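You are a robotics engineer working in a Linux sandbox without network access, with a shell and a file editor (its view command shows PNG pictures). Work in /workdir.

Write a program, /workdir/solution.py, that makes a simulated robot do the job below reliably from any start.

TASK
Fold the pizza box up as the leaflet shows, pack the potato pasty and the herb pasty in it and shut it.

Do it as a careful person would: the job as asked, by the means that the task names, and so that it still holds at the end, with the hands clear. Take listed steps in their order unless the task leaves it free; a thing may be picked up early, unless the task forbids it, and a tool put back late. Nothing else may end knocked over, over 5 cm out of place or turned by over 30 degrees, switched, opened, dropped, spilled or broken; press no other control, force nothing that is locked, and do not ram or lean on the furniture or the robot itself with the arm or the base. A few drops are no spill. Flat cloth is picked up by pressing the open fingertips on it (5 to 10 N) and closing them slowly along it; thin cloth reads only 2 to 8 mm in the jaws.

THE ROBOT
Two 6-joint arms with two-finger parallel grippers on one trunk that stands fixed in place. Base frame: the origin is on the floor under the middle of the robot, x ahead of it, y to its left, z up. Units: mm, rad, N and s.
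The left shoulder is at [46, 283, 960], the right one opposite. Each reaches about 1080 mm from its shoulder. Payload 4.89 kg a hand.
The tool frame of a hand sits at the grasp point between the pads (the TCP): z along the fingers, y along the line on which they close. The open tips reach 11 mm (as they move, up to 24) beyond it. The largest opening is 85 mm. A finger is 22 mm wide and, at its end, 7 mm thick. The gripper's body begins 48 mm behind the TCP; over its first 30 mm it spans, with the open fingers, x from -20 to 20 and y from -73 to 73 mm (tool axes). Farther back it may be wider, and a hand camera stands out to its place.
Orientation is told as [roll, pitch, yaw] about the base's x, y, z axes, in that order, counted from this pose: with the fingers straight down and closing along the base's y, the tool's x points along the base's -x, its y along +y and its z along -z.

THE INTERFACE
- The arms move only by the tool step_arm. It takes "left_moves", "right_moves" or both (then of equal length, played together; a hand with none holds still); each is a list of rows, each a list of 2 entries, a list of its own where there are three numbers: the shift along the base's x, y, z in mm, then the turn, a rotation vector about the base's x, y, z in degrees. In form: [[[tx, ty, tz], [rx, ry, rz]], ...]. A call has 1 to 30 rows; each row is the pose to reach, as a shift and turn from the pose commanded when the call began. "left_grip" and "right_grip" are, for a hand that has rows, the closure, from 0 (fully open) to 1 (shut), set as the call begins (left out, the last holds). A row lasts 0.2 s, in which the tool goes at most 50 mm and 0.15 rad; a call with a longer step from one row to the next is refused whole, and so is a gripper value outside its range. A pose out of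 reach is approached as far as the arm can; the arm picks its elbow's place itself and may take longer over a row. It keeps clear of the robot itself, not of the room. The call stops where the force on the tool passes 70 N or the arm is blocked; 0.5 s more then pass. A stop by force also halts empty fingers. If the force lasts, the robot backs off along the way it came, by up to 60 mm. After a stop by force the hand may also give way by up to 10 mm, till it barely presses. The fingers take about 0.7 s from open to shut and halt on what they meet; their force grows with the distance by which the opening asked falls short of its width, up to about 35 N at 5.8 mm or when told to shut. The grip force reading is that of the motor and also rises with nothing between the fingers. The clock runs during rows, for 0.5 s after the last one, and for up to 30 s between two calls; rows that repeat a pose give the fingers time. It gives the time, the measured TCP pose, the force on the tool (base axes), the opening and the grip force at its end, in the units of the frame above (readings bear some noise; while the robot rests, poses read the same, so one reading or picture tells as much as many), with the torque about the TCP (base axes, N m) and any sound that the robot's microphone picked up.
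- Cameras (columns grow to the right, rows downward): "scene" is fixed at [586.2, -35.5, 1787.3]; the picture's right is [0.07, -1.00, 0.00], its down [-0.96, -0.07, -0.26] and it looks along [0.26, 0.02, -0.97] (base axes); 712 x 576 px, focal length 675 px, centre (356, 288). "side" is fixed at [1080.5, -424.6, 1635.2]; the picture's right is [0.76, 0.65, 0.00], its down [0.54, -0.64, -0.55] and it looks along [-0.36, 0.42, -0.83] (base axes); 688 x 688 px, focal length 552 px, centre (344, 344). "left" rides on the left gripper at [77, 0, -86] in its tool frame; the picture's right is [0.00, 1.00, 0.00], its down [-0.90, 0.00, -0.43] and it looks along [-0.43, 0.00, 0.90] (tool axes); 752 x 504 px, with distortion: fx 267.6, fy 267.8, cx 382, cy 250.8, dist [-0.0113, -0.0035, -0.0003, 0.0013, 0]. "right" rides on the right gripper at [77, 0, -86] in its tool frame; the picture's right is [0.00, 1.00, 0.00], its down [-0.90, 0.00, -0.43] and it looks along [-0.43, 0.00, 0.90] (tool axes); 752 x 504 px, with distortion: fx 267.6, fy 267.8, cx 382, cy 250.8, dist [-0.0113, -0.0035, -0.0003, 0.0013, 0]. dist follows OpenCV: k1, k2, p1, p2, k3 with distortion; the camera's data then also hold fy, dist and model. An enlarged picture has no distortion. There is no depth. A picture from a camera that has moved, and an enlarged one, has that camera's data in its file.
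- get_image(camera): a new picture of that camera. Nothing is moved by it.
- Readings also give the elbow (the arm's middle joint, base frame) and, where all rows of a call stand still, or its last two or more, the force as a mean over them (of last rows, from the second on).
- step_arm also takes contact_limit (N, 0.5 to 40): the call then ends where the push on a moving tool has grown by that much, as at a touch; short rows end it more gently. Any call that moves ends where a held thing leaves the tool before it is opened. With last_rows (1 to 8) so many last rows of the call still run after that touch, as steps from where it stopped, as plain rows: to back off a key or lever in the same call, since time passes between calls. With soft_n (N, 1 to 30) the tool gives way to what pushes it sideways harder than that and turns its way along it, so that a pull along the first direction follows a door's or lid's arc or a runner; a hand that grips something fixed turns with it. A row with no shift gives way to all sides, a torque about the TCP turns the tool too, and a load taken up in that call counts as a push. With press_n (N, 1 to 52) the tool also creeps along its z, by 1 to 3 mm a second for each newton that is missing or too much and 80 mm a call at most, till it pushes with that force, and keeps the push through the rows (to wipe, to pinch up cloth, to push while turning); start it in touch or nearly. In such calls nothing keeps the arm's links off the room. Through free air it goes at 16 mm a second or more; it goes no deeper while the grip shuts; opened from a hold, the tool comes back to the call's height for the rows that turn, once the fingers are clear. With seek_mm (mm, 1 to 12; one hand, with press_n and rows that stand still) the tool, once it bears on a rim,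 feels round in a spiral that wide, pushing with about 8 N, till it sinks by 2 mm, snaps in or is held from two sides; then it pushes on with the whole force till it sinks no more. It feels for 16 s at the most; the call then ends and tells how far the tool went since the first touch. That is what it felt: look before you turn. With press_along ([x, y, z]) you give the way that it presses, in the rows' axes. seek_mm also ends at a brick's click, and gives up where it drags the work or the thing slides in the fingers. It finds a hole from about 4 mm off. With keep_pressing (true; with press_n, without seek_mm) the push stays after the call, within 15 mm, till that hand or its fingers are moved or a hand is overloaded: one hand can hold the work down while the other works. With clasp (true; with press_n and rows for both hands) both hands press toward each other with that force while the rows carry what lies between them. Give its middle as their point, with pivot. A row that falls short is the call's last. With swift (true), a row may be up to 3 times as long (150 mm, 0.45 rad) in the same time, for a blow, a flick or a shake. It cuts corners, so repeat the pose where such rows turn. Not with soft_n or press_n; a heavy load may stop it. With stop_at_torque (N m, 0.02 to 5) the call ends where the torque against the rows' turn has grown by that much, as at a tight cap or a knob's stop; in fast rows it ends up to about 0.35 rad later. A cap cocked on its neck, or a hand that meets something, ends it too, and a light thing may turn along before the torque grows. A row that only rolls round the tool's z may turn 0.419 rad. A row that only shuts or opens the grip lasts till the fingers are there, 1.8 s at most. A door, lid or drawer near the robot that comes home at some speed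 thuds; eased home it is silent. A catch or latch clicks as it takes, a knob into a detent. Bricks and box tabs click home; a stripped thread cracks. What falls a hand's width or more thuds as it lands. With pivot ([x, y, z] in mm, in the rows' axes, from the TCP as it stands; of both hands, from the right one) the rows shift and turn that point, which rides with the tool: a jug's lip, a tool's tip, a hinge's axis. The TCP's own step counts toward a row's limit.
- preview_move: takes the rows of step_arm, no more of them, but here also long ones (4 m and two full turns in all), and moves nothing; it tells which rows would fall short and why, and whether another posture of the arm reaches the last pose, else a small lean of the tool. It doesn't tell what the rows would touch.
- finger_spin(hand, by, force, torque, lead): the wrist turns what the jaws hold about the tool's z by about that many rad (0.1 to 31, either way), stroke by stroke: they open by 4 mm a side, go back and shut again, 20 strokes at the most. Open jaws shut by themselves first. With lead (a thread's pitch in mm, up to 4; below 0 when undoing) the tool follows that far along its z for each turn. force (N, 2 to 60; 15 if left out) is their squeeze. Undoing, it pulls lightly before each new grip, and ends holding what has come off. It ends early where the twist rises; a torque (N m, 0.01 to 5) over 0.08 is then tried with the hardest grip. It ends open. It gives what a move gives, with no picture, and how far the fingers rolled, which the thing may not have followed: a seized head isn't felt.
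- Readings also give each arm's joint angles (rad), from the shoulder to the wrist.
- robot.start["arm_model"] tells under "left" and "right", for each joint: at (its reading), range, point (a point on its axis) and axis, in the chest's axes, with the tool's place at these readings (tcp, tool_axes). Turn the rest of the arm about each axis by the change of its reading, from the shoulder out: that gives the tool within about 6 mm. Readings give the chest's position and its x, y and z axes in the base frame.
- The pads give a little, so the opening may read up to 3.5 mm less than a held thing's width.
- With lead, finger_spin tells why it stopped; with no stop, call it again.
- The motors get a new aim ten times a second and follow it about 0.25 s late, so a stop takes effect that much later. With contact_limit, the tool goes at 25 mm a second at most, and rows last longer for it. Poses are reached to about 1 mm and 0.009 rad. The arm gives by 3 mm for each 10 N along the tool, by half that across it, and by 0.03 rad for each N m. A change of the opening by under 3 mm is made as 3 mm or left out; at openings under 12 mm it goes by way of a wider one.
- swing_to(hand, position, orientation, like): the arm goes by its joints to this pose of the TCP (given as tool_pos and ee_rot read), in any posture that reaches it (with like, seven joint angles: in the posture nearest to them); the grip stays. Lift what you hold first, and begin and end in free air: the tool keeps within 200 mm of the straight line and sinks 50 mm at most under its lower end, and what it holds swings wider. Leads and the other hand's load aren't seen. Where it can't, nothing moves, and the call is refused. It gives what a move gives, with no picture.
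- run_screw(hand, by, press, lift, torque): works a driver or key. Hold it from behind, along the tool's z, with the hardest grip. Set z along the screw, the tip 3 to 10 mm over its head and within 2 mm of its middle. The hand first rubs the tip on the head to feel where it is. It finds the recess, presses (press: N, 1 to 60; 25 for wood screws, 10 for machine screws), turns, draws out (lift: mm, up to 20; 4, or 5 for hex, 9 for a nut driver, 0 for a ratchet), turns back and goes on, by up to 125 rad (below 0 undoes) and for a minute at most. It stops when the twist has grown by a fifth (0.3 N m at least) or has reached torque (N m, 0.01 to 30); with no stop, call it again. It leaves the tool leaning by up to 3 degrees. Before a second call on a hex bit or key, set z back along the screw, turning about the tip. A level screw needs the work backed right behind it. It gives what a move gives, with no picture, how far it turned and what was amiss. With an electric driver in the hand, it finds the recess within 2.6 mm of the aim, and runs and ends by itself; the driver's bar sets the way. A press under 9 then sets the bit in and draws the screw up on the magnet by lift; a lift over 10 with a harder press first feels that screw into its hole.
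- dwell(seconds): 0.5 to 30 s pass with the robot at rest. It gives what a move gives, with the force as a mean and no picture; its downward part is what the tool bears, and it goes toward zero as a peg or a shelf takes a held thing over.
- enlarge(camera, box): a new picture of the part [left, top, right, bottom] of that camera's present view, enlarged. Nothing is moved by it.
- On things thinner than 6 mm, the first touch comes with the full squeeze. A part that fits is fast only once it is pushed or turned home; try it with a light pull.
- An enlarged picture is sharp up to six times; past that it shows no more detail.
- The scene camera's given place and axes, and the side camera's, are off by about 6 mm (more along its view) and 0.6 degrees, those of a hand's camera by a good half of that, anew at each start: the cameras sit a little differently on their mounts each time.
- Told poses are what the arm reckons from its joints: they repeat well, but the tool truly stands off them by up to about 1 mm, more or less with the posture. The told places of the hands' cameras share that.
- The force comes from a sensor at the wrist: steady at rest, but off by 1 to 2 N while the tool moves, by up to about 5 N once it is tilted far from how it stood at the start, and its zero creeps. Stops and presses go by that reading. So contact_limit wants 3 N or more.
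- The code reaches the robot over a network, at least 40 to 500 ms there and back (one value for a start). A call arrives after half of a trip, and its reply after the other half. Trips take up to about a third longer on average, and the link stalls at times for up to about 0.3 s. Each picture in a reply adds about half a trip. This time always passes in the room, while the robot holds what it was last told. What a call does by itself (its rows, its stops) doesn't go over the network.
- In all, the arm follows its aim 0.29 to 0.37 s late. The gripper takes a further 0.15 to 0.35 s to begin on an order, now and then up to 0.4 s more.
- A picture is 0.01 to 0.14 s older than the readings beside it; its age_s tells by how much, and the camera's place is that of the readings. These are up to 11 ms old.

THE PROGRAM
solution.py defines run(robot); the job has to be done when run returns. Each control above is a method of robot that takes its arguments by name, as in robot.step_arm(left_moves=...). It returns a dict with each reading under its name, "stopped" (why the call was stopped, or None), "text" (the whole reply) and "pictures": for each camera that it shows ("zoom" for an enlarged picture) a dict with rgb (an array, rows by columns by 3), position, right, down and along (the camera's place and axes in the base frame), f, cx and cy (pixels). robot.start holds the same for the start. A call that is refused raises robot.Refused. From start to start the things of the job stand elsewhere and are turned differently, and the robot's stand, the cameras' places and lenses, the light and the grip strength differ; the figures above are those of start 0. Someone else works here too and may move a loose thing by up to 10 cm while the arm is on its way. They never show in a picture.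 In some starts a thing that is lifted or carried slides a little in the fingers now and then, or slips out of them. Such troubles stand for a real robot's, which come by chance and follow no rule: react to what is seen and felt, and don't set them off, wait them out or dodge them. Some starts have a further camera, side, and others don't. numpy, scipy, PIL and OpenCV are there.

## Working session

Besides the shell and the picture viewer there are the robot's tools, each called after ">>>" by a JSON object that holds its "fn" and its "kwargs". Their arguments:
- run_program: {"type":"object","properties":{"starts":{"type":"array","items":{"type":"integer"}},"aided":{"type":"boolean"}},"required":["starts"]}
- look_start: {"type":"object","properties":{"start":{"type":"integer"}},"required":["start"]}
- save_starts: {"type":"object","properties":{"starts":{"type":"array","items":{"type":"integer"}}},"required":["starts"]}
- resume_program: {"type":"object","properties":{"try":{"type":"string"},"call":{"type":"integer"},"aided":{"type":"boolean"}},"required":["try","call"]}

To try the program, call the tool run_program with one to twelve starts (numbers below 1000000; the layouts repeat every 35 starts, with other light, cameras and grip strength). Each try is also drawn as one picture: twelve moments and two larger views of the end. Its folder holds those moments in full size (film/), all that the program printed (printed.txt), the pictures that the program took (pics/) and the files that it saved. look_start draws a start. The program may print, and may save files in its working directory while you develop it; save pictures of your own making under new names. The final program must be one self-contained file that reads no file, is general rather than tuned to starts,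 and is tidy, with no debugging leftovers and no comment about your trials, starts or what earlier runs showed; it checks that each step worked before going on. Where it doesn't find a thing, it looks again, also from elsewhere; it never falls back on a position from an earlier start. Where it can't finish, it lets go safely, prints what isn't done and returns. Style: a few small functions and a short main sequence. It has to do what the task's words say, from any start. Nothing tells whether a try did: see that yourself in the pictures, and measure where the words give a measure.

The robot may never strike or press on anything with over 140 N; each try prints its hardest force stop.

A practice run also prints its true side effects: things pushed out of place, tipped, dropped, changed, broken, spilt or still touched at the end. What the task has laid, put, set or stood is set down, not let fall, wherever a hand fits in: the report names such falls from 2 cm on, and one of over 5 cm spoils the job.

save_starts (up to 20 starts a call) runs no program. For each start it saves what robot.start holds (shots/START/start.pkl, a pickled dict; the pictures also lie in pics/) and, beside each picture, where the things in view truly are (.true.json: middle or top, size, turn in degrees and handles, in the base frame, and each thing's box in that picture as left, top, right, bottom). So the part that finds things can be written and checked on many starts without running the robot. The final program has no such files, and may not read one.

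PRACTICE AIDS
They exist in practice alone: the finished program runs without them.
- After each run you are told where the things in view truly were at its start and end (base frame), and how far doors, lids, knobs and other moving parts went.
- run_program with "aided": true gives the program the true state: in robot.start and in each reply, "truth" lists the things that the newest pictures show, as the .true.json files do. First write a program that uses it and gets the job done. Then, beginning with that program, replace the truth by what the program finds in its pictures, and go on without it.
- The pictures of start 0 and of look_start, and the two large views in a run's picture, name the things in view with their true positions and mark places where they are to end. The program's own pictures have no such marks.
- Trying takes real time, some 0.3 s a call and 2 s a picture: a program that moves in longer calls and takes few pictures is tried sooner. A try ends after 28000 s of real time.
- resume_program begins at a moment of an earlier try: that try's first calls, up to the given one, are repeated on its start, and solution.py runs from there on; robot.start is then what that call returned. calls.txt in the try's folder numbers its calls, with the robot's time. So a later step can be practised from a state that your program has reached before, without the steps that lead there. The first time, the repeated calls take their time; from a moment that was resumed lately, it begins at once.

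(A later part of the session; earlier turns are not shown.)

```bash
cd /workdir && wc -l dev/*.py && cat dev/core.py
```

```text
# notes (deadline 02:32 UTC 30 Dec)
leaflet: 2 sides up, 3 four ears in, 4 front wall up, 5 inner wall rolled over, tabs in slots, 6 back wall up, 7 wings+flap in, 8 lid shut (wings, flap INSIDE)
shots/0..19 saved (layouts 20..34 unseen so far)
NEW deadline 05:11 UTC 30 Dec
box frame: origin base centre, v toward lid (yaw0: +y), u = +x at yaw0. table z=740, card 3mm. hinges: sides u=+-81.4 (49 tall), ears v=+-83.1 (55 long), back wall v=86.6, lid v=135.7, flap v=298.5 (40), wings u=+-77 (38), front v=-86.7, top -135.7, inner -142.3 (len ~48)
pasties 109x52x22 on board (top z 752), 100 apart. box x 730..850,y -40..262,yaw -29..50. arms UR5e, axis1 at (60,+-420), tool-down reach ~920
  224 dev/core.py
   59 dev/dbg.py
   18 dev/e1.py
   17 dev/e2.py
   31 dev/e3.py
   21 dev/e4.py
  214 dev/fold.py
   19 dev/full.py
   62 dev/lib0.py
  144 dev/lid.py
   78 dev/mock.py
  171 dev/pack.py
   94 dev/place.py
   18 dev/sc.py
  170 dev/see.py
   31 dev/t1.py
   40 dev/t10.py
    7 dev/t2.py
   12 dev/t3.py
   17 dev/t4.py
   12 dev/t5.py
   12 dev/t6.py
   21 dev/t7.py
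   23 dev/t8.py
   26 dev/t9.py
 1541 total
import re

import cv2
import numpy as np
from scipy import ndimage, optimize
from scipy.spatial.transform import Rotation

# Gripper, in the tool frame (mm).
DOWN = np.diag([-1.0, 1.0, -1.0])
PAD_HALF_WIDTH, PAD_THICK, TIP_SHUT, FULL_OPEN = 11.0, 7.5, 24.2, 85.0
U, V, UP = np.eye(3)


class Trouble(Exception):
    """A step did not work."""


def cos_sin(degrees):
    return np.cos(np.radians(degrees)), np.sin(np.radians(degrees))


def turn(x=0.0, y=0.0, z=0.0):
    """Rotation matrix of a rotation vector in degrees."""
    return Rotation.from_rotvec([x, y, z], degrees=True).as_matrix()


def turn_between(a, b):
    return Rotation.from_matrix(b @ a.T).as_rotvec(degrees=True)


def attitude(lean_u=0.0, lean_v=0.0, spin=0.0):
    """Fingers down, spun about the vertical, then the wrist leant toward +u and +v."""
    return turn(-lean_v, lean_u) @ turn(z=spin) @ DOWN


def tip_depth(opening):
    """How far the fingertips reach beyond the TCP; the fingers swing on parallel links."""
    return TIP_SHUT - 57.0 + np.sqrt(57.2 ** 2 - (opening / 2 - 5.5) ** 2)


def tip_at(point, rot, toward=(0, 0, 0), opening=0.0):
    """TCP pose that puts the tips' middle, or their outermost edge `toward` a side, at point."""
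    side = np.sign(np.round(rot.T @ np.asarray(toward, float), 2))
    offset = [side[0] * PAD_HALF_WIDTH, side[1] * (opening / 2 + PAD_THICK), tip_depth(opening)]
    return np.asarray(point, float) - rot @ offset, rot


def shifted(pose, by):
    return pose[0] + by, pose[1]


def blend(a, b, share):
    return a[0] + share * (b[0] - a[0]), turn(*share * turn_between(a[1], b[1])) @ a[1]


class Frame:
    """A level frame on the table: origin in the base frame, yaw in degrees."""

    def __init__(self, origin=(0, 0, 0), yaw=0.0):
        self.origin, self.yaw, self.axes = np.array(origin, float), yaw, turn(z=yaw)

    def point(self, local):
        return self.origin + np.asarray(local, float) @ self.axes.T

    def local(self, point):
        return (np.asarray(point, float) - self.origin) @ self.axes

    def to_base(self, pose):
        return self.point(pose[0]), self.axes @ pose[1]

    def from_base(self, pose):
        return self.local(pose[0]), self.axes.T @ pose[1]


class Cell:
    """The robot, its latest readings and the frame in which the hands are told their poses."""

    def __init__(self, robot):
        self.robot, self.reading, self.frame = robot, robot.start, Frame()
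        self.left, self.right = Hand(self, "left"), Hand(self, "right")
        self.edge, self.clicks = None, 0

    def wait(self, seconds):
        self.reading = self.robot.dwell(seconds=seconds)

    def picture(self, camera):
        return balanced(self.robot.get_image(camera=camera)["pictures"][camera])

    def move(self, paths, step=48.0, degrees=8.4, opening=None, carrying=False, **options):
        """Take each hand through its poses, all in step; returns why they were stopped, or None."""
        rows = {hand: [hand.target] for hand in paths}
        for poses in zip(*paths.values()):
            legs = {hand: (rows[hand][-1], pose) for hand, pose in zip(paths, poses)}
            count = int(np.ceil(max(max(np.linalg.norm(b[0] - a[0]) / step, 1e-3,
                                        np.linalg.norm(turn_between(a[1], b[1])) / degrees)
                                    for a, b in legs.values())))
            for hand, leg in legs.items():
                rows[hand] += [blend(*leg, (k + 1) / count) for k in range(count)]
        for first in range(1, max(map(len, rows.values())), 30):
            stopped = self.step({hand: rows[hand][first:first + 30] for hand in paths}, opening, options)
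            if "left the tool" in stopped and not carrying:
                row = re.search(r"row (\d+)", stopped)
                rest = {hand: rows[hand][first + (int(row[1]) - 1 if row else 0):] for hand in paths}
                return self.move(rest, step, degrees, opening, **options)
            if stopped and ("contact_limit" in options or "left the tool" in stopped):
                return stopped
            if stopped:
                raise Trouble(f"a move was cut short: {stopped}")
            if not {"swift", "press_n"} & set(options) and any(hand.lag() > 25 for hand in paths):
                raise Trouble("a hand could not get to its place")
        return None

    def step(self, rows, opening, options):
        """One call of step_arm."""
        order = dict(options)
        for hand, poses in rows.items():
            (start, start_rot), poses = hand.aim, [self.frame.to_base(pose) for pose in poses]
            order[hand.name + "_moves"] = [[(p - start).tolist(), turn_between(start_rot, r).tolist()] for p, r in poses]
            if opening is not None:
                order[hand.name + "_grip"] = float(np.clip(1 - opening / FULL_OPEN, 0, 1))
            hand.aim = poses[-1]
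        self.reading = self.robot.step_arm(**order)
        self.clicks += str(self.reading.get("heard")).count("click")
        if self.reading["stopped"]:
            for hand in rows:
                hand.sync()
        return self.reading["stopped"] or ""

    def travel(self, paths, opening=None):
        """A quick move through free air; the hands have to arrive."""
        self.move(paths, step=70.0, degrees=16.0, opening=opening, swift=True)
        for again in (True, False):
            if any(hand.lag() > 3 for hand in paths):
                self.wait(0.5)
            astray = [hand for hand in paths if hand.lag() > 3]
            for hand in astray:
                dbg('astray', hand, {k: v for k, v in self.reading.items() if k not in self.robot.start}, pic=False)
                hand.sync()
                if not again:
                    raise Trouble(f"the {hand.name} hand could not get to its place")
                hand.move(paths[hand][-1])


class Hand:
    def __init__(self, cell, name):
        self.cell, self.name = cell, name
        self.mount_error = np.zeros(6)
        self.sync()

    def read(self, key):
        return np.array(self.cell.reading[f"{self.name}_{key}"], float)

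    def measured(self):
        return self.read("tool_pos"), Rotation.from_euler("xyz", self.read("ee_rot")).as_matrix() @ DOWN

    def sync(self):
        """Take the measured pose for the commanded one; right only in free air."""
        self.aim = self.measured()

    def lag(self):
        return np.linalg.norm(self.measured()[0] - self.aim[0])

    @property
    def pose(self):
        return self.cell.frame.from_base(self.measured())

    @property
    def target(self):
        return self.cell.frame.from_base(self.aim)

    @property
    def force(self):
        return self.read("wrist_force") @ self.cell.frame.axes

    def picture(self):
        return remounted(self.cell.picture(self.name), self.mount_error)

    def reaches(self, pose):
        position, rot = self.cell.frame.to_base(pose)
        row = [(position - self.aim[0]).tolist(), turn_between(self.aim[1], rot).tolist()]
        return "short" not in self.cell.robot.preview_move(**{self.name + "_moves": [row]})["text"]

    def away(self, point):
        """Level vector from the shoulder to a point."""
        start = self.cell.robot.start
        shoulder = np.add(start["chest position"], start["arm_model"][self.name]["point"][0])
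        return (point - self.cell.frame.local(shoulder)) * [1, 1, 0]

    def move(self, *poses, **options):
        return self.cell.move({self: poses}, **options)

    def travel(self, *poses, opening=None):
        self.cell.travel({self: poses}, opening)

    def shift(self, by, **options):
        return self.move(shifted(self.target, by), **options)

    def feel(self, by, what, limit=3.0, step=2.0):
        """Creep along `by` until the fingers touch something."""
        start = self.aim
        if not self.shift(by, contact_limit=limit, step=step):
            raise Trouble(f"the {self.name} hand did not find {what}")
        way = self.cell.frame.axes @ by / np.linalg.norm(by)
        self.aim = shifted(start, way * ((self.aim[0] - start[0]) @ way))

    def press(self, newtons, what):
        """Feel down for something just below the fingers, press on it and keep pressing."""
        self.feel(-16 * UP, what, limit=4, step=3)
        self.move(*[shifted(self.target, [-2, 0, 0])] * 6, press_n=newtons, press_along=[0, 0, -1],
                  keep_pressing=True)

    def pin(self, rot, u, v, newtons=40.0):
        """Hold the box down by its floor."""
        self.travel(tip_at((u, v, 110), rot), opening=0)
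        self.move(tip_at((u, v, 11), rot, -UP))
        self.press(newtons, "the box's floor")

    def rise(self, by=110.0):
        """Come straight up from where the hand stands."""
        self.sync()
        self.shift(by * UP, swift=True)
        self.sync()
```

```bash
cd /workdir && cat dev/see.py dev/pack.py dev/dbg.py dev/full.py dev/t10.py
```

```text
# The blank, in its own frame: origin under the floor's middle, u across, v toward the lid (mm).
CARD = 3.0
SIDE_U, WALL, EAR_V, END_V = 81.4, 49.2, 83.1, 86.6
WING_U, WING, LID, FLAP = 77.0, 40.0, 162.8, 41.0
HALF_OUTLINE = [(0, -190.8), (28.5, -190.8), (31, -193.8), (61, -193.8), (63.5, -190.8), (75.5, -190.8),
                (79, -143), (85, -144.5), (118, -144.5), (128.7, -124), (128.7, -85), (130.6, -85),
                (130.6, 85), (128.7, 85), (128.7, 118), (118, 139), (84, 139), (84, 143), (92.7, 148),
                (102, 157.7), (110, 170), (118, 186.5), (118, 276), (78.5, 293), (78.5, 298.5),
                (72, 300), (60, 340), (0, 340)]
OUTLINE = np.array(HALF_OUTLINE + [(-u, v) for u, v in HALF_OUTLINE[-2:0:-1]], float)
PASTY, BOARD, THR = np.array([109.0, 52.0, 22.0]), 12.0, 0.065
TABLE_HEIGHT = 740.0
TABLE_COLOUR = np.array([95.0, 125.0, 110.0])
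MOUNT_DOUBT = np.array([3.5, 3.5, 3.5, 0.4, 0.4, 0.4])
MAP_STEP = 2.0
MAP_X, MAP_Y = np.arange(400, 1300, MAP_STEP), np.arange(-700, 800, MAP_STEP)


def warmth(colours):
    """Above 0 for card, wood and pastry, below 0 for the green table, about 0 for grey things."""
    return (colours[..., 0] - colours[..., 1]) / (colours[..., 0] + colours[..., 1] + 40.0)


def is_table(colours):
    return (warmth(colours) < -0.05) & (colours[..., 1] > 0.96 * colours[..., 2])


def balanced(picture):
    """The picture, smoothed and with its colour cast taken out by way of the table's colour."""
    image = cv2.GaussianBlur(np.asarray(picture["rgb"], np.float32), (0, 0), 0.7)
    table = image[(warmth(image) < -0.06) & (image[..., 1] > 0.93 * image[..., 2])]
    if len(table) > 2000:
        gains = TABLE_COLOUR / np.median(table, 0)
        image *= gains / gains[1]
    return {**picture, "rgb": image}


def camera_axes(picture):
    return np.array([picture["right"], picture["down"], picture["along"]], float).T


def remounted(picture, error):
    """The picture with its camera shifted (mm) and turned (degrees) along the camera's own axes."""
    axes = camera_axes(picture)
    right, down, along = (axes @ turn(*error[3:])).T
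    return {**picture, "position": picture["position"] + axes @ error[:3],
            "right": right, "down": down, "along": along}


def project(picture, points):
    x, y, depth = np.moveaxis((points - np.array(picture["position"])) @ camera_axes(picture), -1, 0)
    x, y = x / np.maximum(depth, 1.0), y / np.maximum(depth, 1.0)
    if picture.get("dist") is not None:
        k1, k2, p1, p2, k3 = picture["dist"]
        r2 = np.minimum(x * x + y * y, 4.0)
        gain = 1 + k1 * r2 + k2 * r2 ** 2 + k3 * r2 ** 3
        x, y = (x * gain + 2 * p1 * x * y + p2 * (r2 + 2 * x * x),
                y * gain + p1 * (r2 + 2 * y * y) + 2 * p2 * x * y)
    return picture["cx"] + picture["f"] * x - 0.5, picture["cy"] + picture.get("fy", picture["f"]) * y - 0.5


def colours_at(picture, points):
    """The picture's colours at a 2-D array of points in space; black outside the picture."""
    columns, rows = project(picture, points)
    return cv2.remap(picture["rgb"], columns.astype(np.float32), rows.astype(np.float32), cv2.INTER_LINEAR)


def top_view(picture, height):
    return colours_at(picture, np.stack(np.broadcast_arrays(MAP_X[:, None], MAP_Y, height), -1))


def outline_samples(outline, spacing=5.0):
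    """Points along an outline that runs anticlockwise, with their outward normals."""
    points, normals = [], []
    for a, b in zip(outline, np.roll(outline, -1, 0)):
        length = np.linalg.norm(b - a)
        for along in np.arange(3.0, length - 2.0, spacing):
            points.append([*(a + (b - a) * along / length), 0.0])
            normals.append([(b - a)[1] / length, (a - b)[0] / length, 0.0])
    return np.array(points), np.array(normals)


def search_blank(picture):
    """Rough pose of the flat blank: card inside its outline and table around it."""
    view = top_view(picture, TABLE_HEIGHT)[::2, ::2]
    table, card = (np.pad(m.astype(np.float32), 100) for m in (is_table(view), warmth(view) > 0.05))
    best = (-np.inf, None)
    for yaw in range(-180, 180, 4):
        inside = np.zeros((201, 201), np.float32)
        corners = OUTLINE @ turn(z=yaw)[:2, :2].T / (2 * MAP_STEP) + 100
        cv2.fillPoly(inside, [np.round(corners[:, ::-1]).astype(np.int32)], 1)
        rim = cv2.dilate(inside, np.ones((9, 9))) - inside
        score = (cv2.matchTemplate(table, rim / rim.sum() - 3 * inside / inside.sum(), cv2.TM_CCORR)
                 + cv2.matchTemplate(card, 0.5 * inside / inside.sum(), cv2.TM_CCORR))
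        row, column = np.unravel_index(score.argmax(), score.shape)
        if score[row, column] > best[0]:
            best = score[row, column], Frame((MAP_X[2 * row], MAP_Y[2 * column], TABLE_HEIGHT), yaw)
    return best[1]


def edge_equations(picture, frame, outline, thickness, reach):
    """How far the card's edges lie off the outline, and how pose and camera errors would explain it."""
    points, normals = outline_samples(outline)
    spots, ways = frame.point(points), normals @ frame.axes.T
    spots[:, 2] += thickness * (np.sum(ways * (picture["position"] - spots), 1) < 0)
    colours = colours_at(picture, spots[:, None] + np.linspace(-reach, reach, 49)[:, None] * ways[:, None])
    red = colours[..., 0] - colours[..., 1]
    halfway = (red[:, :4].mean(1) + red[:, -4:].mean(1)) / 2
    offsets = ((red > halfway[:, None]).mean(1) * 2 - 1) * reach
    usable = (warmth(colours[:, :4]).min(1) > 0.04) & is_table(colours[:, -4:]).all(1)
    rays, axes = spots - picture["position"], camera_axes(picture)
    across = ways - UP * (np.sum(ways * rays, 1) / rays[:, 2])[:, None]
    terms = np.c_[ways[:, :2], np.radians(np.cross(spots - frame.origin, ways)[:, 2]),
                  -across @ axes, -np.radians(np.cross(rays, across) @ axes)]
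    return np.c_[terms, offsets][usable]


def fit_outline(pictures, frame, outline=OUTLINE, thickness=CARD, doubt=MOUNT_DOUBT):
    """Refine a pose and the camera's mount on the card's edges; also returns the length that agrees."""
    error = np.zeros(6)
    for reach in (18.0, 10.0, 6.0, 5.0):
        rows = np.vstack([edge_equations(remounted(picture, error), frame, outline, thickness, reach)
                          for picture in pictures])
        step, weights = np.zeros(9), np.ones(len(rows))
        prior = np.diag(np.r_[0.02, 0.02, 0.05, 1.5 / doubt])
        for _ in range(8):
            system = np.vstack([rows * weights[:, None], np.c_[prior, -prior @ np.r_[0, 0, 0, error]]])
            step = np.linalg.lstsq(system[:, :9], system[:, 9], rcond=None)[0]
            misses = rows[:, :9] @ step - rows[:, 9]
            weights = 1 / np.hypot(1, misses * 6 / reach)
        frame, error = Frame(frame.origin + [*step[:2], 0], frame.yaw + step[2]), error + step[3:]
    return frame, error, 5.0 * np.sum(np.abs(misses) < 2.0) / len(pictures)


def table_edge(picture):
    """x of the table's near edge, or None."""
    view = top_view(picture, TABLE_HEIGHT)
    table = ndimage.binary_opening(is_table(view), iterations=3)
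    first = table.argmax(0)
    starts = MAP_X[first[(first > 4) & (view[first - 4, np.arange(len(first))].sum(1) > 0)]]
    agreed = starts[np.sum(np.abs(starts[:, None] - starts) <= MAP_STEP, 1) > 40]
    return np.mean(agreed[agreed < agreed.min() + 12]) - MAP_STEP / 2 if len(agreed) else None


def find_pasties(picture, height):
    """The pasties on the table, best match first: ovals of a deeper yellow than all around them."""
    view = top_view(picture, height) + 5
    yellow = np.clip(np.log(view[..., 1] / view[..., 2]) * (warmth(view) > 0.05), 0.48, 0.7).astype(np.float32)
    patches, count = ndimage.label(ndimage.binary_opening(is_table(view), iterations=4))
    if not count:
        return []
    sizes = np.bincount(patches.ravel())[1:]
    table = np.argwhere(np.r_[False, sizes > 0.2 * sizes.max()][patches])[:, ::-1].astype(np.int32)
    on_table = cv2.fillConvexPoly(np.zeros_like(yellow), cv2.convexHull(table), 1)
    grid = np.stack(np.meshgrid(*[np.arange(-35, 36) * MAP_STEP] * 2, indexing="ij"), -1)
    yaws, scores = np.arange(-90, 90, 5), []
    for yaw in yaws:
        local = grid @ turn(z=yaw)[:2, :2]
        inside, outer = (np.linalg.norm(local / (PASTY[:2] / 2 + more), axis=-1) < 1 for more in (0, 10))
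        rim = outer & ~inside
        scores.append(on_table * cv2.filter2D(yellow, -1, inside / inside.sum() - rim / rim.sum()))
    best, found = np.max(scores, 0), []
    for row, column in sorted(np.argwhere((best == ndimage.maximum_filter(best, 21)) & (best > THR)),
                              key=lambda peak: -best[tuple(peak)]):
        place = np.array([MAP_X[row], MAP_Y[column], height])
        if all(np.any(np.abs(other.local(place)) > PASTY * 0.7) for other in found):
            found.append(Frame(place, yaws[np.argmax([score[row, column] for score in scores])])); found[-1].score = best[row, column]
    return found


GRIP, WIDE, LET_GO = 50.0, 76.0, 59.0
PLACES, BACK_PLACE = (12.0, -14.0), 49.0


def pasties_in(cell, picture):
    """The pasties in a picture, in the box's frame."""
    found = find_pasties(picture, TABLE_HEIGHT + BOARD + PASTY[2] / 2)
    dbg_pasties(cell, found)
    return [Frame(cell.frame.local(pasty.origin), pasty.yaw - cell.frame.yaw) for pasty in found]


def in_box(pasty, margin=0.0):
    return np.abs(pasty.origin[:2]).max() < SIDE_U + margin


def search_pasty(cell):
    """The nearest pasty outside the box, by the scene camera or else by the right hand's."""
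    hand = cell.right
    hand.travel(shifted(hand.target, (220 - hand.target[0][2]) * UP), ((-40, -380, 260), attitude()), opening=85)
    for spot in (None, (120, -400), (200, -250), (100, -120), (150, -550), (50, 100)):
        if spot:
            hand.travel(((*spot, 260), attitude(spin=-90)))
        found = [p for p in pasties_in(cell, hand.picture() if spot else cell.picture("scene")) if not in_box(p, 20)]
        if found:
            return min(found[:2], key=lambda p: np.linalg.norm(hand.away(p.origin)))
    raise Trouble("a pasty was not found")


def grasp_attitude(hand, pasty):
    """The most upright attitude, closing across the pasty, in which the hand reaches it; or None."""
    away = hand.away(pasty.origin)
    spot = pasty.origin + 12 * away / np.linalg.norm(away) - 20 * UP
    yaws = [yaw for yaw in pasty.yaw + np.array([-180, 0, 180]) if abs(yaw) < 115]
    rots = (turn(z=yaw) @ attitude(-lean) for lean in (0, 12, 24, 35) for yaw in sorted(yaws, key=abs))
    return next((rot for rot in rots if hand.reaches(tip_at(spot, rot, -UP, GRIP))), None)


def outstretched(hand, point, lean):
    away = hand.away(point)
    return turn(z=np.degrees(np.arctan2(away[1], away[0]))) @ attitude(-lean)


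def look_closely(hand, pasty, skip):
    """Hover over a pasty until its place is sure; returns it, or None, and the attitude to take it in."""
    for _ in range(4):
        rot = grasp_attitude(hand, pasty)
        view = outstretched(hand, pasty.origin, 35) if rot is None else rot
        hand.travel((pasty.origin - (130 if rot is not None else 190) * view[:, 2], view), opening=85)
        seen = [p for p in pasties_in(hand.cell, hand.picture()) if not skip(p)]
        before, pasty = pasty, min(seen, key=lambda p: np.linalg.norm(pasty.local(p.origin)), default=None)
        if pasty is None or np.linalg.norm(before.local(pasty.origin)) > 140:
            return None, None
        if np.all(np.abs(before.local(pasty.origin)) < [14, 8, 30]) and abs((pasty.yaw - before.yaw + 90) % 180 - 90) < 8:
            break
    return pasty, grasp_attitude(hand, pasty)


def draw_nearer(hand, pasty):
    """Hook a pasty that is too far off to be taken and draw it along the board."""
    across = pasty.axes[:, 1] * np.sign(pasty.axes[:, 1] @ hand.away(pasty.origin))
    behind = pasty.origin * [1, 1, 0] + 52 * across + (BOARD + 3) * UP
    rots = (outstretched(hand, behind, lean) @ turn(z=90) for lean in (25, 35, 45, 55))
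    rot = next((rot for rot in rots if hand.reaches(tip_at(behind + 10 * across, rot, -UP))), None)
    if rot is None:
        raise Trouble("a pasty is out of reach")
    start = tip_at(behind, rot, -UP)
    hand.travel(shifted(start, 100 * UP - 60 * across), shifted(start, 35 * UP), opening=0)
    hand.move(start, step=12)
    hand.move(shifted(start, -90 * across), step=12)
    hand.move(shifted(start, -80 * across), shifted(start, 80 * UP - 80 * across))
    return Frame(pasty.origin - 65 * across, pasty.yaw)


def grip_softly(hand):
    """Close a little further each time, until the jaws just hold; soft food takes a dent from a hard grip."""
    opening = PASTY[1] - 1
    while opening > PASTY[1] - 10:
        hand.move(*[hand.target] * 3, opening=opening)
        dbg('gripped', hand, opening, hand.read('grasp_force'), pic=False)
        if hand.read("grasp_force") > 3:
            return True
        opening = min(opening - 0.5, hand.read("gripper_width") - 1.7)
        hand.move(hand.target, opening=opening + 6)
    return False


def take(hand, pasty, rot):
    """Grip a pasty softly, just above whatever it lies on, and lift it a little."""
    def at(height, opening):
        return tip_at(pasty.origin * [1, 1, 0] + height * UP, rot, -UP, opening)

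    wide = LET_GO + 4 if in_box(pasty) else WIDE
    hand.move(at(75, wide), at(42, wide), opening=wide)
    hand.feel(-48 * UP, "what the pasty lies on", step=5)
    height = hand.target[0][2] - at(0, wide)[0][2]
    dbg('felt', hand, height, pic=False)
    if height > BOARD + 5:
        hand.move(at(80, wide))
        return False
    hand.move(at(height + 2, GRIP))
    if not grip_softly(hand):
        hand.move(hand.target, opening=wide)
        hand.move(at(80, wide))
        return False
    lost = hand.move(at(height + 6, GRIP), at(BOARD + 28, GRIP), step=12)
    dbg('lifted', hand, hand.read('grasp_force'), lost)
    return not lost


def put(hand, v):
    """Carry the pasty low to the box and set it down on the floor; False if it slips out on the way."""
    rot = attitude(-np.degrees(np.arccos(-hand.target[1][2, 2])))

    def at(v, height):
        return tip_at((0, v, height), rot, -UP, GRIP)

    path = [at(-175, BOARD + 28), at(-155, 66), at(v, 66), at(v, 14)]
    if np.abs(hand.target[0][:2]).max() < 150:
        path[:2] = [shifted(hand.target, (path[1][0][2] - hand.target[0][2]) * UP)]
    lost = hand.move(*path, step=30) or "left the tool" in (hand.shift(-14 * UP, contact_limit=3, step=2) or "")
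    dbg('set', hand, lost, hand.read('grasp_force'), pic=False)
    hand.move(*[shifted(hand.target, UP)] * 2, opening=LET_GO)
    hand.rise(90)
    return not lost


def push_back(hand):
    """Push the first pasty to the back of the box, to make room for the second."""
    start, end = (tip_at((0, v - PASTY[1] / 2, CARD + 3), attitude(), V) for v in (PLACES[0] - 12, BACK_PLACE))
    hand.travel(shifted(start, 70 * UP), opening=0)
    hand.move(shifted(start, 25 * UP))
    hand.move(start, end, shifted(end, -6 * V), step=10)
    hand.rise()


def pack_pasty(cell, v):
    """Bring one more pasty to its place on the box's floor and see that it lies there."""
    def skip(other):
        return v < 0 and in_box(other) and other.origin[1] > BACK_PLACE - 22

    hand, pasty = cell.right, None
    for _ in range(8):
        pasty, rot = look_closely(hand, pasty or search_pasty(cell), skip)
        if pasty is None:
            continue
        if np.all(np.abs(pasty.origin[:2] - [0, v]) < [16, 10]) and abs((pasty.yaw + 90) % 180 - 90) < 14:
            return
        if rot is None:
            pasty = draw_nearer(hand, pasty)
        elif take(hand, pasty, rot):
            put(hand, v)
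            pasty = Frame([*hand.target[0][:2], pasty.origin[2]])
    raise Trouble("a pasty could not be packed")


def pack(cell):
    """The right hand packs both pasties while the left one steadies the box by a side wall."""
    left = cell.left
    steady = tip_at((SIDE_U, 66, WALL + 14), attitude(12, 30, -135))
    cell.right.travel(shifted(cell.right.target, [0, -80, 30]), ((-40, -380, 260), attitude()))
    left.travel(shifted(left.target, 90 * UP), shifted(steady, [0, 0, 130]), opening=0)
    left.move(steady)
    left.press(12, "the side wall's top")
    dbg('steady', left, cam='side')
    pack_pasty(cell, PLACES[0])
    push_back(cell.right)
    dbg('pushed back', cell.right)
    pack_pasty(cell, PLACES[1])
    left.rise(150)



np.set_printoptions(precision=1,suppress=True,linewidth=200)
TRUTH={}; PREC=0; LAST={}
def note(r):
    for t in r.get('truth',[]) or []: TRUTH[t['name']]=t
    return {t['name'] for t in r.get('truth',[]) or []}
SH={'left side':'Ls','right side':'Rs','left front ear':'Lfe','right front ear':'Rfe','left back ear':'Lbe','right back ear':'Rbe','front wall':'F','wall top':'T','inner wall':'I','back wall':'B','lid':'lid','left lid wing':'Lw','right lid wing':'Rw','lid flap':'flap'}
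def dbg(tag,hand,*more,cam=None,pic=True):
    c=hand.cell
    if cam not in c.robot.start['pictures']: cam=cam and 'scene'
    seen=note(c.robot.get_image(camera=cam or hand.name)) if pic else set()
    b=TRUTH.get('pizza box'); s=''
    if b and 'pizza box' in seen:
        s=f"box {((np.array(b['centre'])-c.frame.origin)@c.frame.axes).round().astype(int)} {b['yaw']:.0f}"+(f" tilt{b['tilt']}" if b['tilt'] else '')
    for k,v in SH.items():
        if 'pizza box '+k in seen and abs(TRUTH['pizza box '+k]['now']-LAST.get(k,0))>1.2:
            LAST[k]=TRUTH['pizza box '+k]['now']; s+=f" {v}={LAST[k]:.{PREC}f}"
    snd=[l for l in c.reading['text'].split('\n') if 'sound' in l or 'heard' in l]
    print(f"{c.reading['t']:.0f}s {tag}: e={hand.pose[0]-hand.target[0]} F={hand.force} w={hand.read('gripper_width')} {s}",*more)
def true_frame(cell):
    note(cell.robot.get_image(camera='scene'))
    b=TRUTH['pizza box']; a=[TRUTH[k]['axis'] for k in ('pizza box back wall','pizza box lid') if k in TRUTH][0]
    return Frame([b['centre'][0],b['centre'][1],740],(np.degrees(np.arctan2(a[1],a[0]))+b['yaw'])/2)
def dbg_blank(cell,blank,error,length,edge):
    b=TRUTH.get('pizza box')
    print(f"{cell.reading['t']:.0f}s blank",blank.origin,f"{blank.yaw:.1f}",'mount',error,'len',length,'edge',edge and round(edge,1),'true',b and (b['centre'],b['yaw']))

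def watch(robot):
    """record truth from every picture"""
    class W:
        def __getattr__(s,k): return getattr(robot,k)
        def step_arm(s,**k):
            r=robot.step_arm(**k)
            x=[f"{k}={v}" for k,v in r.items() if not k.startswith(('left','right','chest','stopped')) and k not in('stopped','text','t','truth','pictures')]
            h=r['text'].split('\n')[0]
            if r.get('heard') or (r['stopped'] and 'as much as was asked' not in r['stopped']): print(f"  {r['t']:.0f}s EXTRA",r.get('heard'),r['stopped'])
            return r
        def get_image(s,**k):
            r=robot.get_image(**k); note(r); return r
    note(robot.start)
    return W()

def run(robot):
    try: main(robot)
    except Exception as e:
        import traceback
        print('EXC',repr(e)[:300],[f"{f.name}:{f.lineno}" for f in traceback.extract_tb(e.__traceback__)][1:])

def zoom(cell,cam,point,half=45):
    p=cell.robot.get_image(camera=cam)['pictures'][cam]; c,r=project(p,cell.frame.point(point))
    h,w=p['rgb'].shape[:2]; c=int(np.clip(c,half*1.5,w-half*1.5)); r=int(np.clip(r,half,h-half))
    cell.robot.enlarge(camera=cam,box=[c-int(half*1.5),r-half,c+int(half*1.5),r+half])
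def dbg_pasties(cell,found):
    s=''
    for f in found:
        c=[TRUTH[n] for n in('potato pasty','herb pasty') if n in TRUTH]
        t=min(c,key=lambda t:np.linalg.norm(f.origin-t['centre'])) if c else None
        s+=f" {f.origin[:2].astype(int)} {f.yaw} s{f.score:.2f}"+(f" ({t['name'][0]} err {(f.local(t['centre'])).round().astype(int)} {(f.yaw-t['yaw']+90)%180-90:.0f})" if t else '')
    print(f"{cell.reading['t']:.0f}s see",s)
def mock_run(robot):
    global locate, pack_pasty
    locate=lambda cell,o,h,spot,l: cell.left.travel((np.array(spot,float),attitude()))
    pack_pasty=lambda *a:None
    cell=Cell(robot); cell.frame=true_frame(cell); go(cell)
def go(cell):
    fold_walls(cell)
    fold_front(cell)
    raise_back(cell)
    fold_lid(cell)
    pack(cell)
    shut_lid(cell)
    push_onto_table(cell)
    park(cell)
def main(robot):
    cell=Cell(watch(robot))
    place_blank(cell)
    go(cell)
    print('DONE')
import json
LOG=[]
def shot(cell,tag):
    r=cell.robot.get_image(camera='right'); LOG.append((tag,{n:TRUTH[n] for n in('potato pasty','herb pasty') if n in TRUTH}))
    json.dump(LOG,open('log.json','w'))
def overview(hand, point):
    away = hand.away(point)
    lean = np.degrees(np.arcsin(np.clip((np.linalg.norm(away) - 830) / 300, 0, 0.6)))
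    back = max(0.0, np.linalg.norm(away) - 1000) * away / np.linalg.norm(away)
    return point * [1, 1, 0] - back + 170 * UP, outstretched(hand, point, lean) @ turn(z=90)
def main(robot):
    cell=Cell(watch(robot)); x0=TRUTH['pizza box']['centre'][0]
    var={852:'skew51',828:'full',779:'land25',802:'land10',750:'minus3',843:'skewsoft',731:'minus5',793:'none'}[int(x0)]
    print('VARIANT',var)
    place_blank(cell); hand=cell.right
    cell.left.travel(((-100,300,260),attitude()))
    hand.travel(((-40, -380, 260), attitude()),opening=85); cell.picture('scene')
    P=[Frame(cell.frame.local(TRUTH[n]['centre']),TRUTH[n]['yaw']-cell.frame.yaw) for n in('potato pasty','herb pasty')]
    P.sort(key=lambda p:-np.linalg.norm(hand.away(p.origin)))
    for p in P:
        hand.travel(overview(hand,p.origin+[8,-10,0])); shot(cell,'over')
        rot=grasp_attitude(hand,p); print('r',np.linalg.norm(hand.away(p.origin)).round(),'lean',rot is not None and np.degrees(np.arccos(-rot[2,2])).round())
        if rot is None: continue
        at=lambda h,rot=rot:tip_at(p.origin*[1,1,0]+h*UP,rot,-UP,76)
        hand.travel(at(90),opening=76); shot(cell,'h90')
        hand.move(at(50)); shot(cell,'h50')
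        hand.move(shifted(at(50,turn(z=14)@rot),[4,6,0])); shot(cell,'h50off')
        hand.move(at(90))
    if var.startswith('skew'): rot=turn(z=25)@rot
    if var.startswith('land'):
        hand.move(shifted(at(42),38*rot[:,1])); hand.feel(-30*UP,'x',step=5 if var=='land25' else 2); dbg('landed',hand,pic=False)
    elif var!='none':
        hand.move(at(50,rot)); hand.move(at(23,rot),step=10)
        for o in {'skew51':[51],'full':[0],'minus3':[48.5],'minus5':[46],'skewsoft':np.arange(62,48,-1.5)}[var]:
            hand.move(*[hand.target]*3,opening=o); dbg('grip',hand,o,hand.read('grasp_force'),pic=False)
            if hand.read('grasp_force')>3: break
            hand.move(hand.target,opening=o+5)
        hand.shift(15*UP,step=5); cell.wait(6); shot(cell,'held'); dbg('held',hand,hand.read('grasp_force'),pic=False); hand.shift(-14*UP,step=5)
        hand.move(hand.target,opening=76)
    hand.rise(); shot(cell,'after')
```

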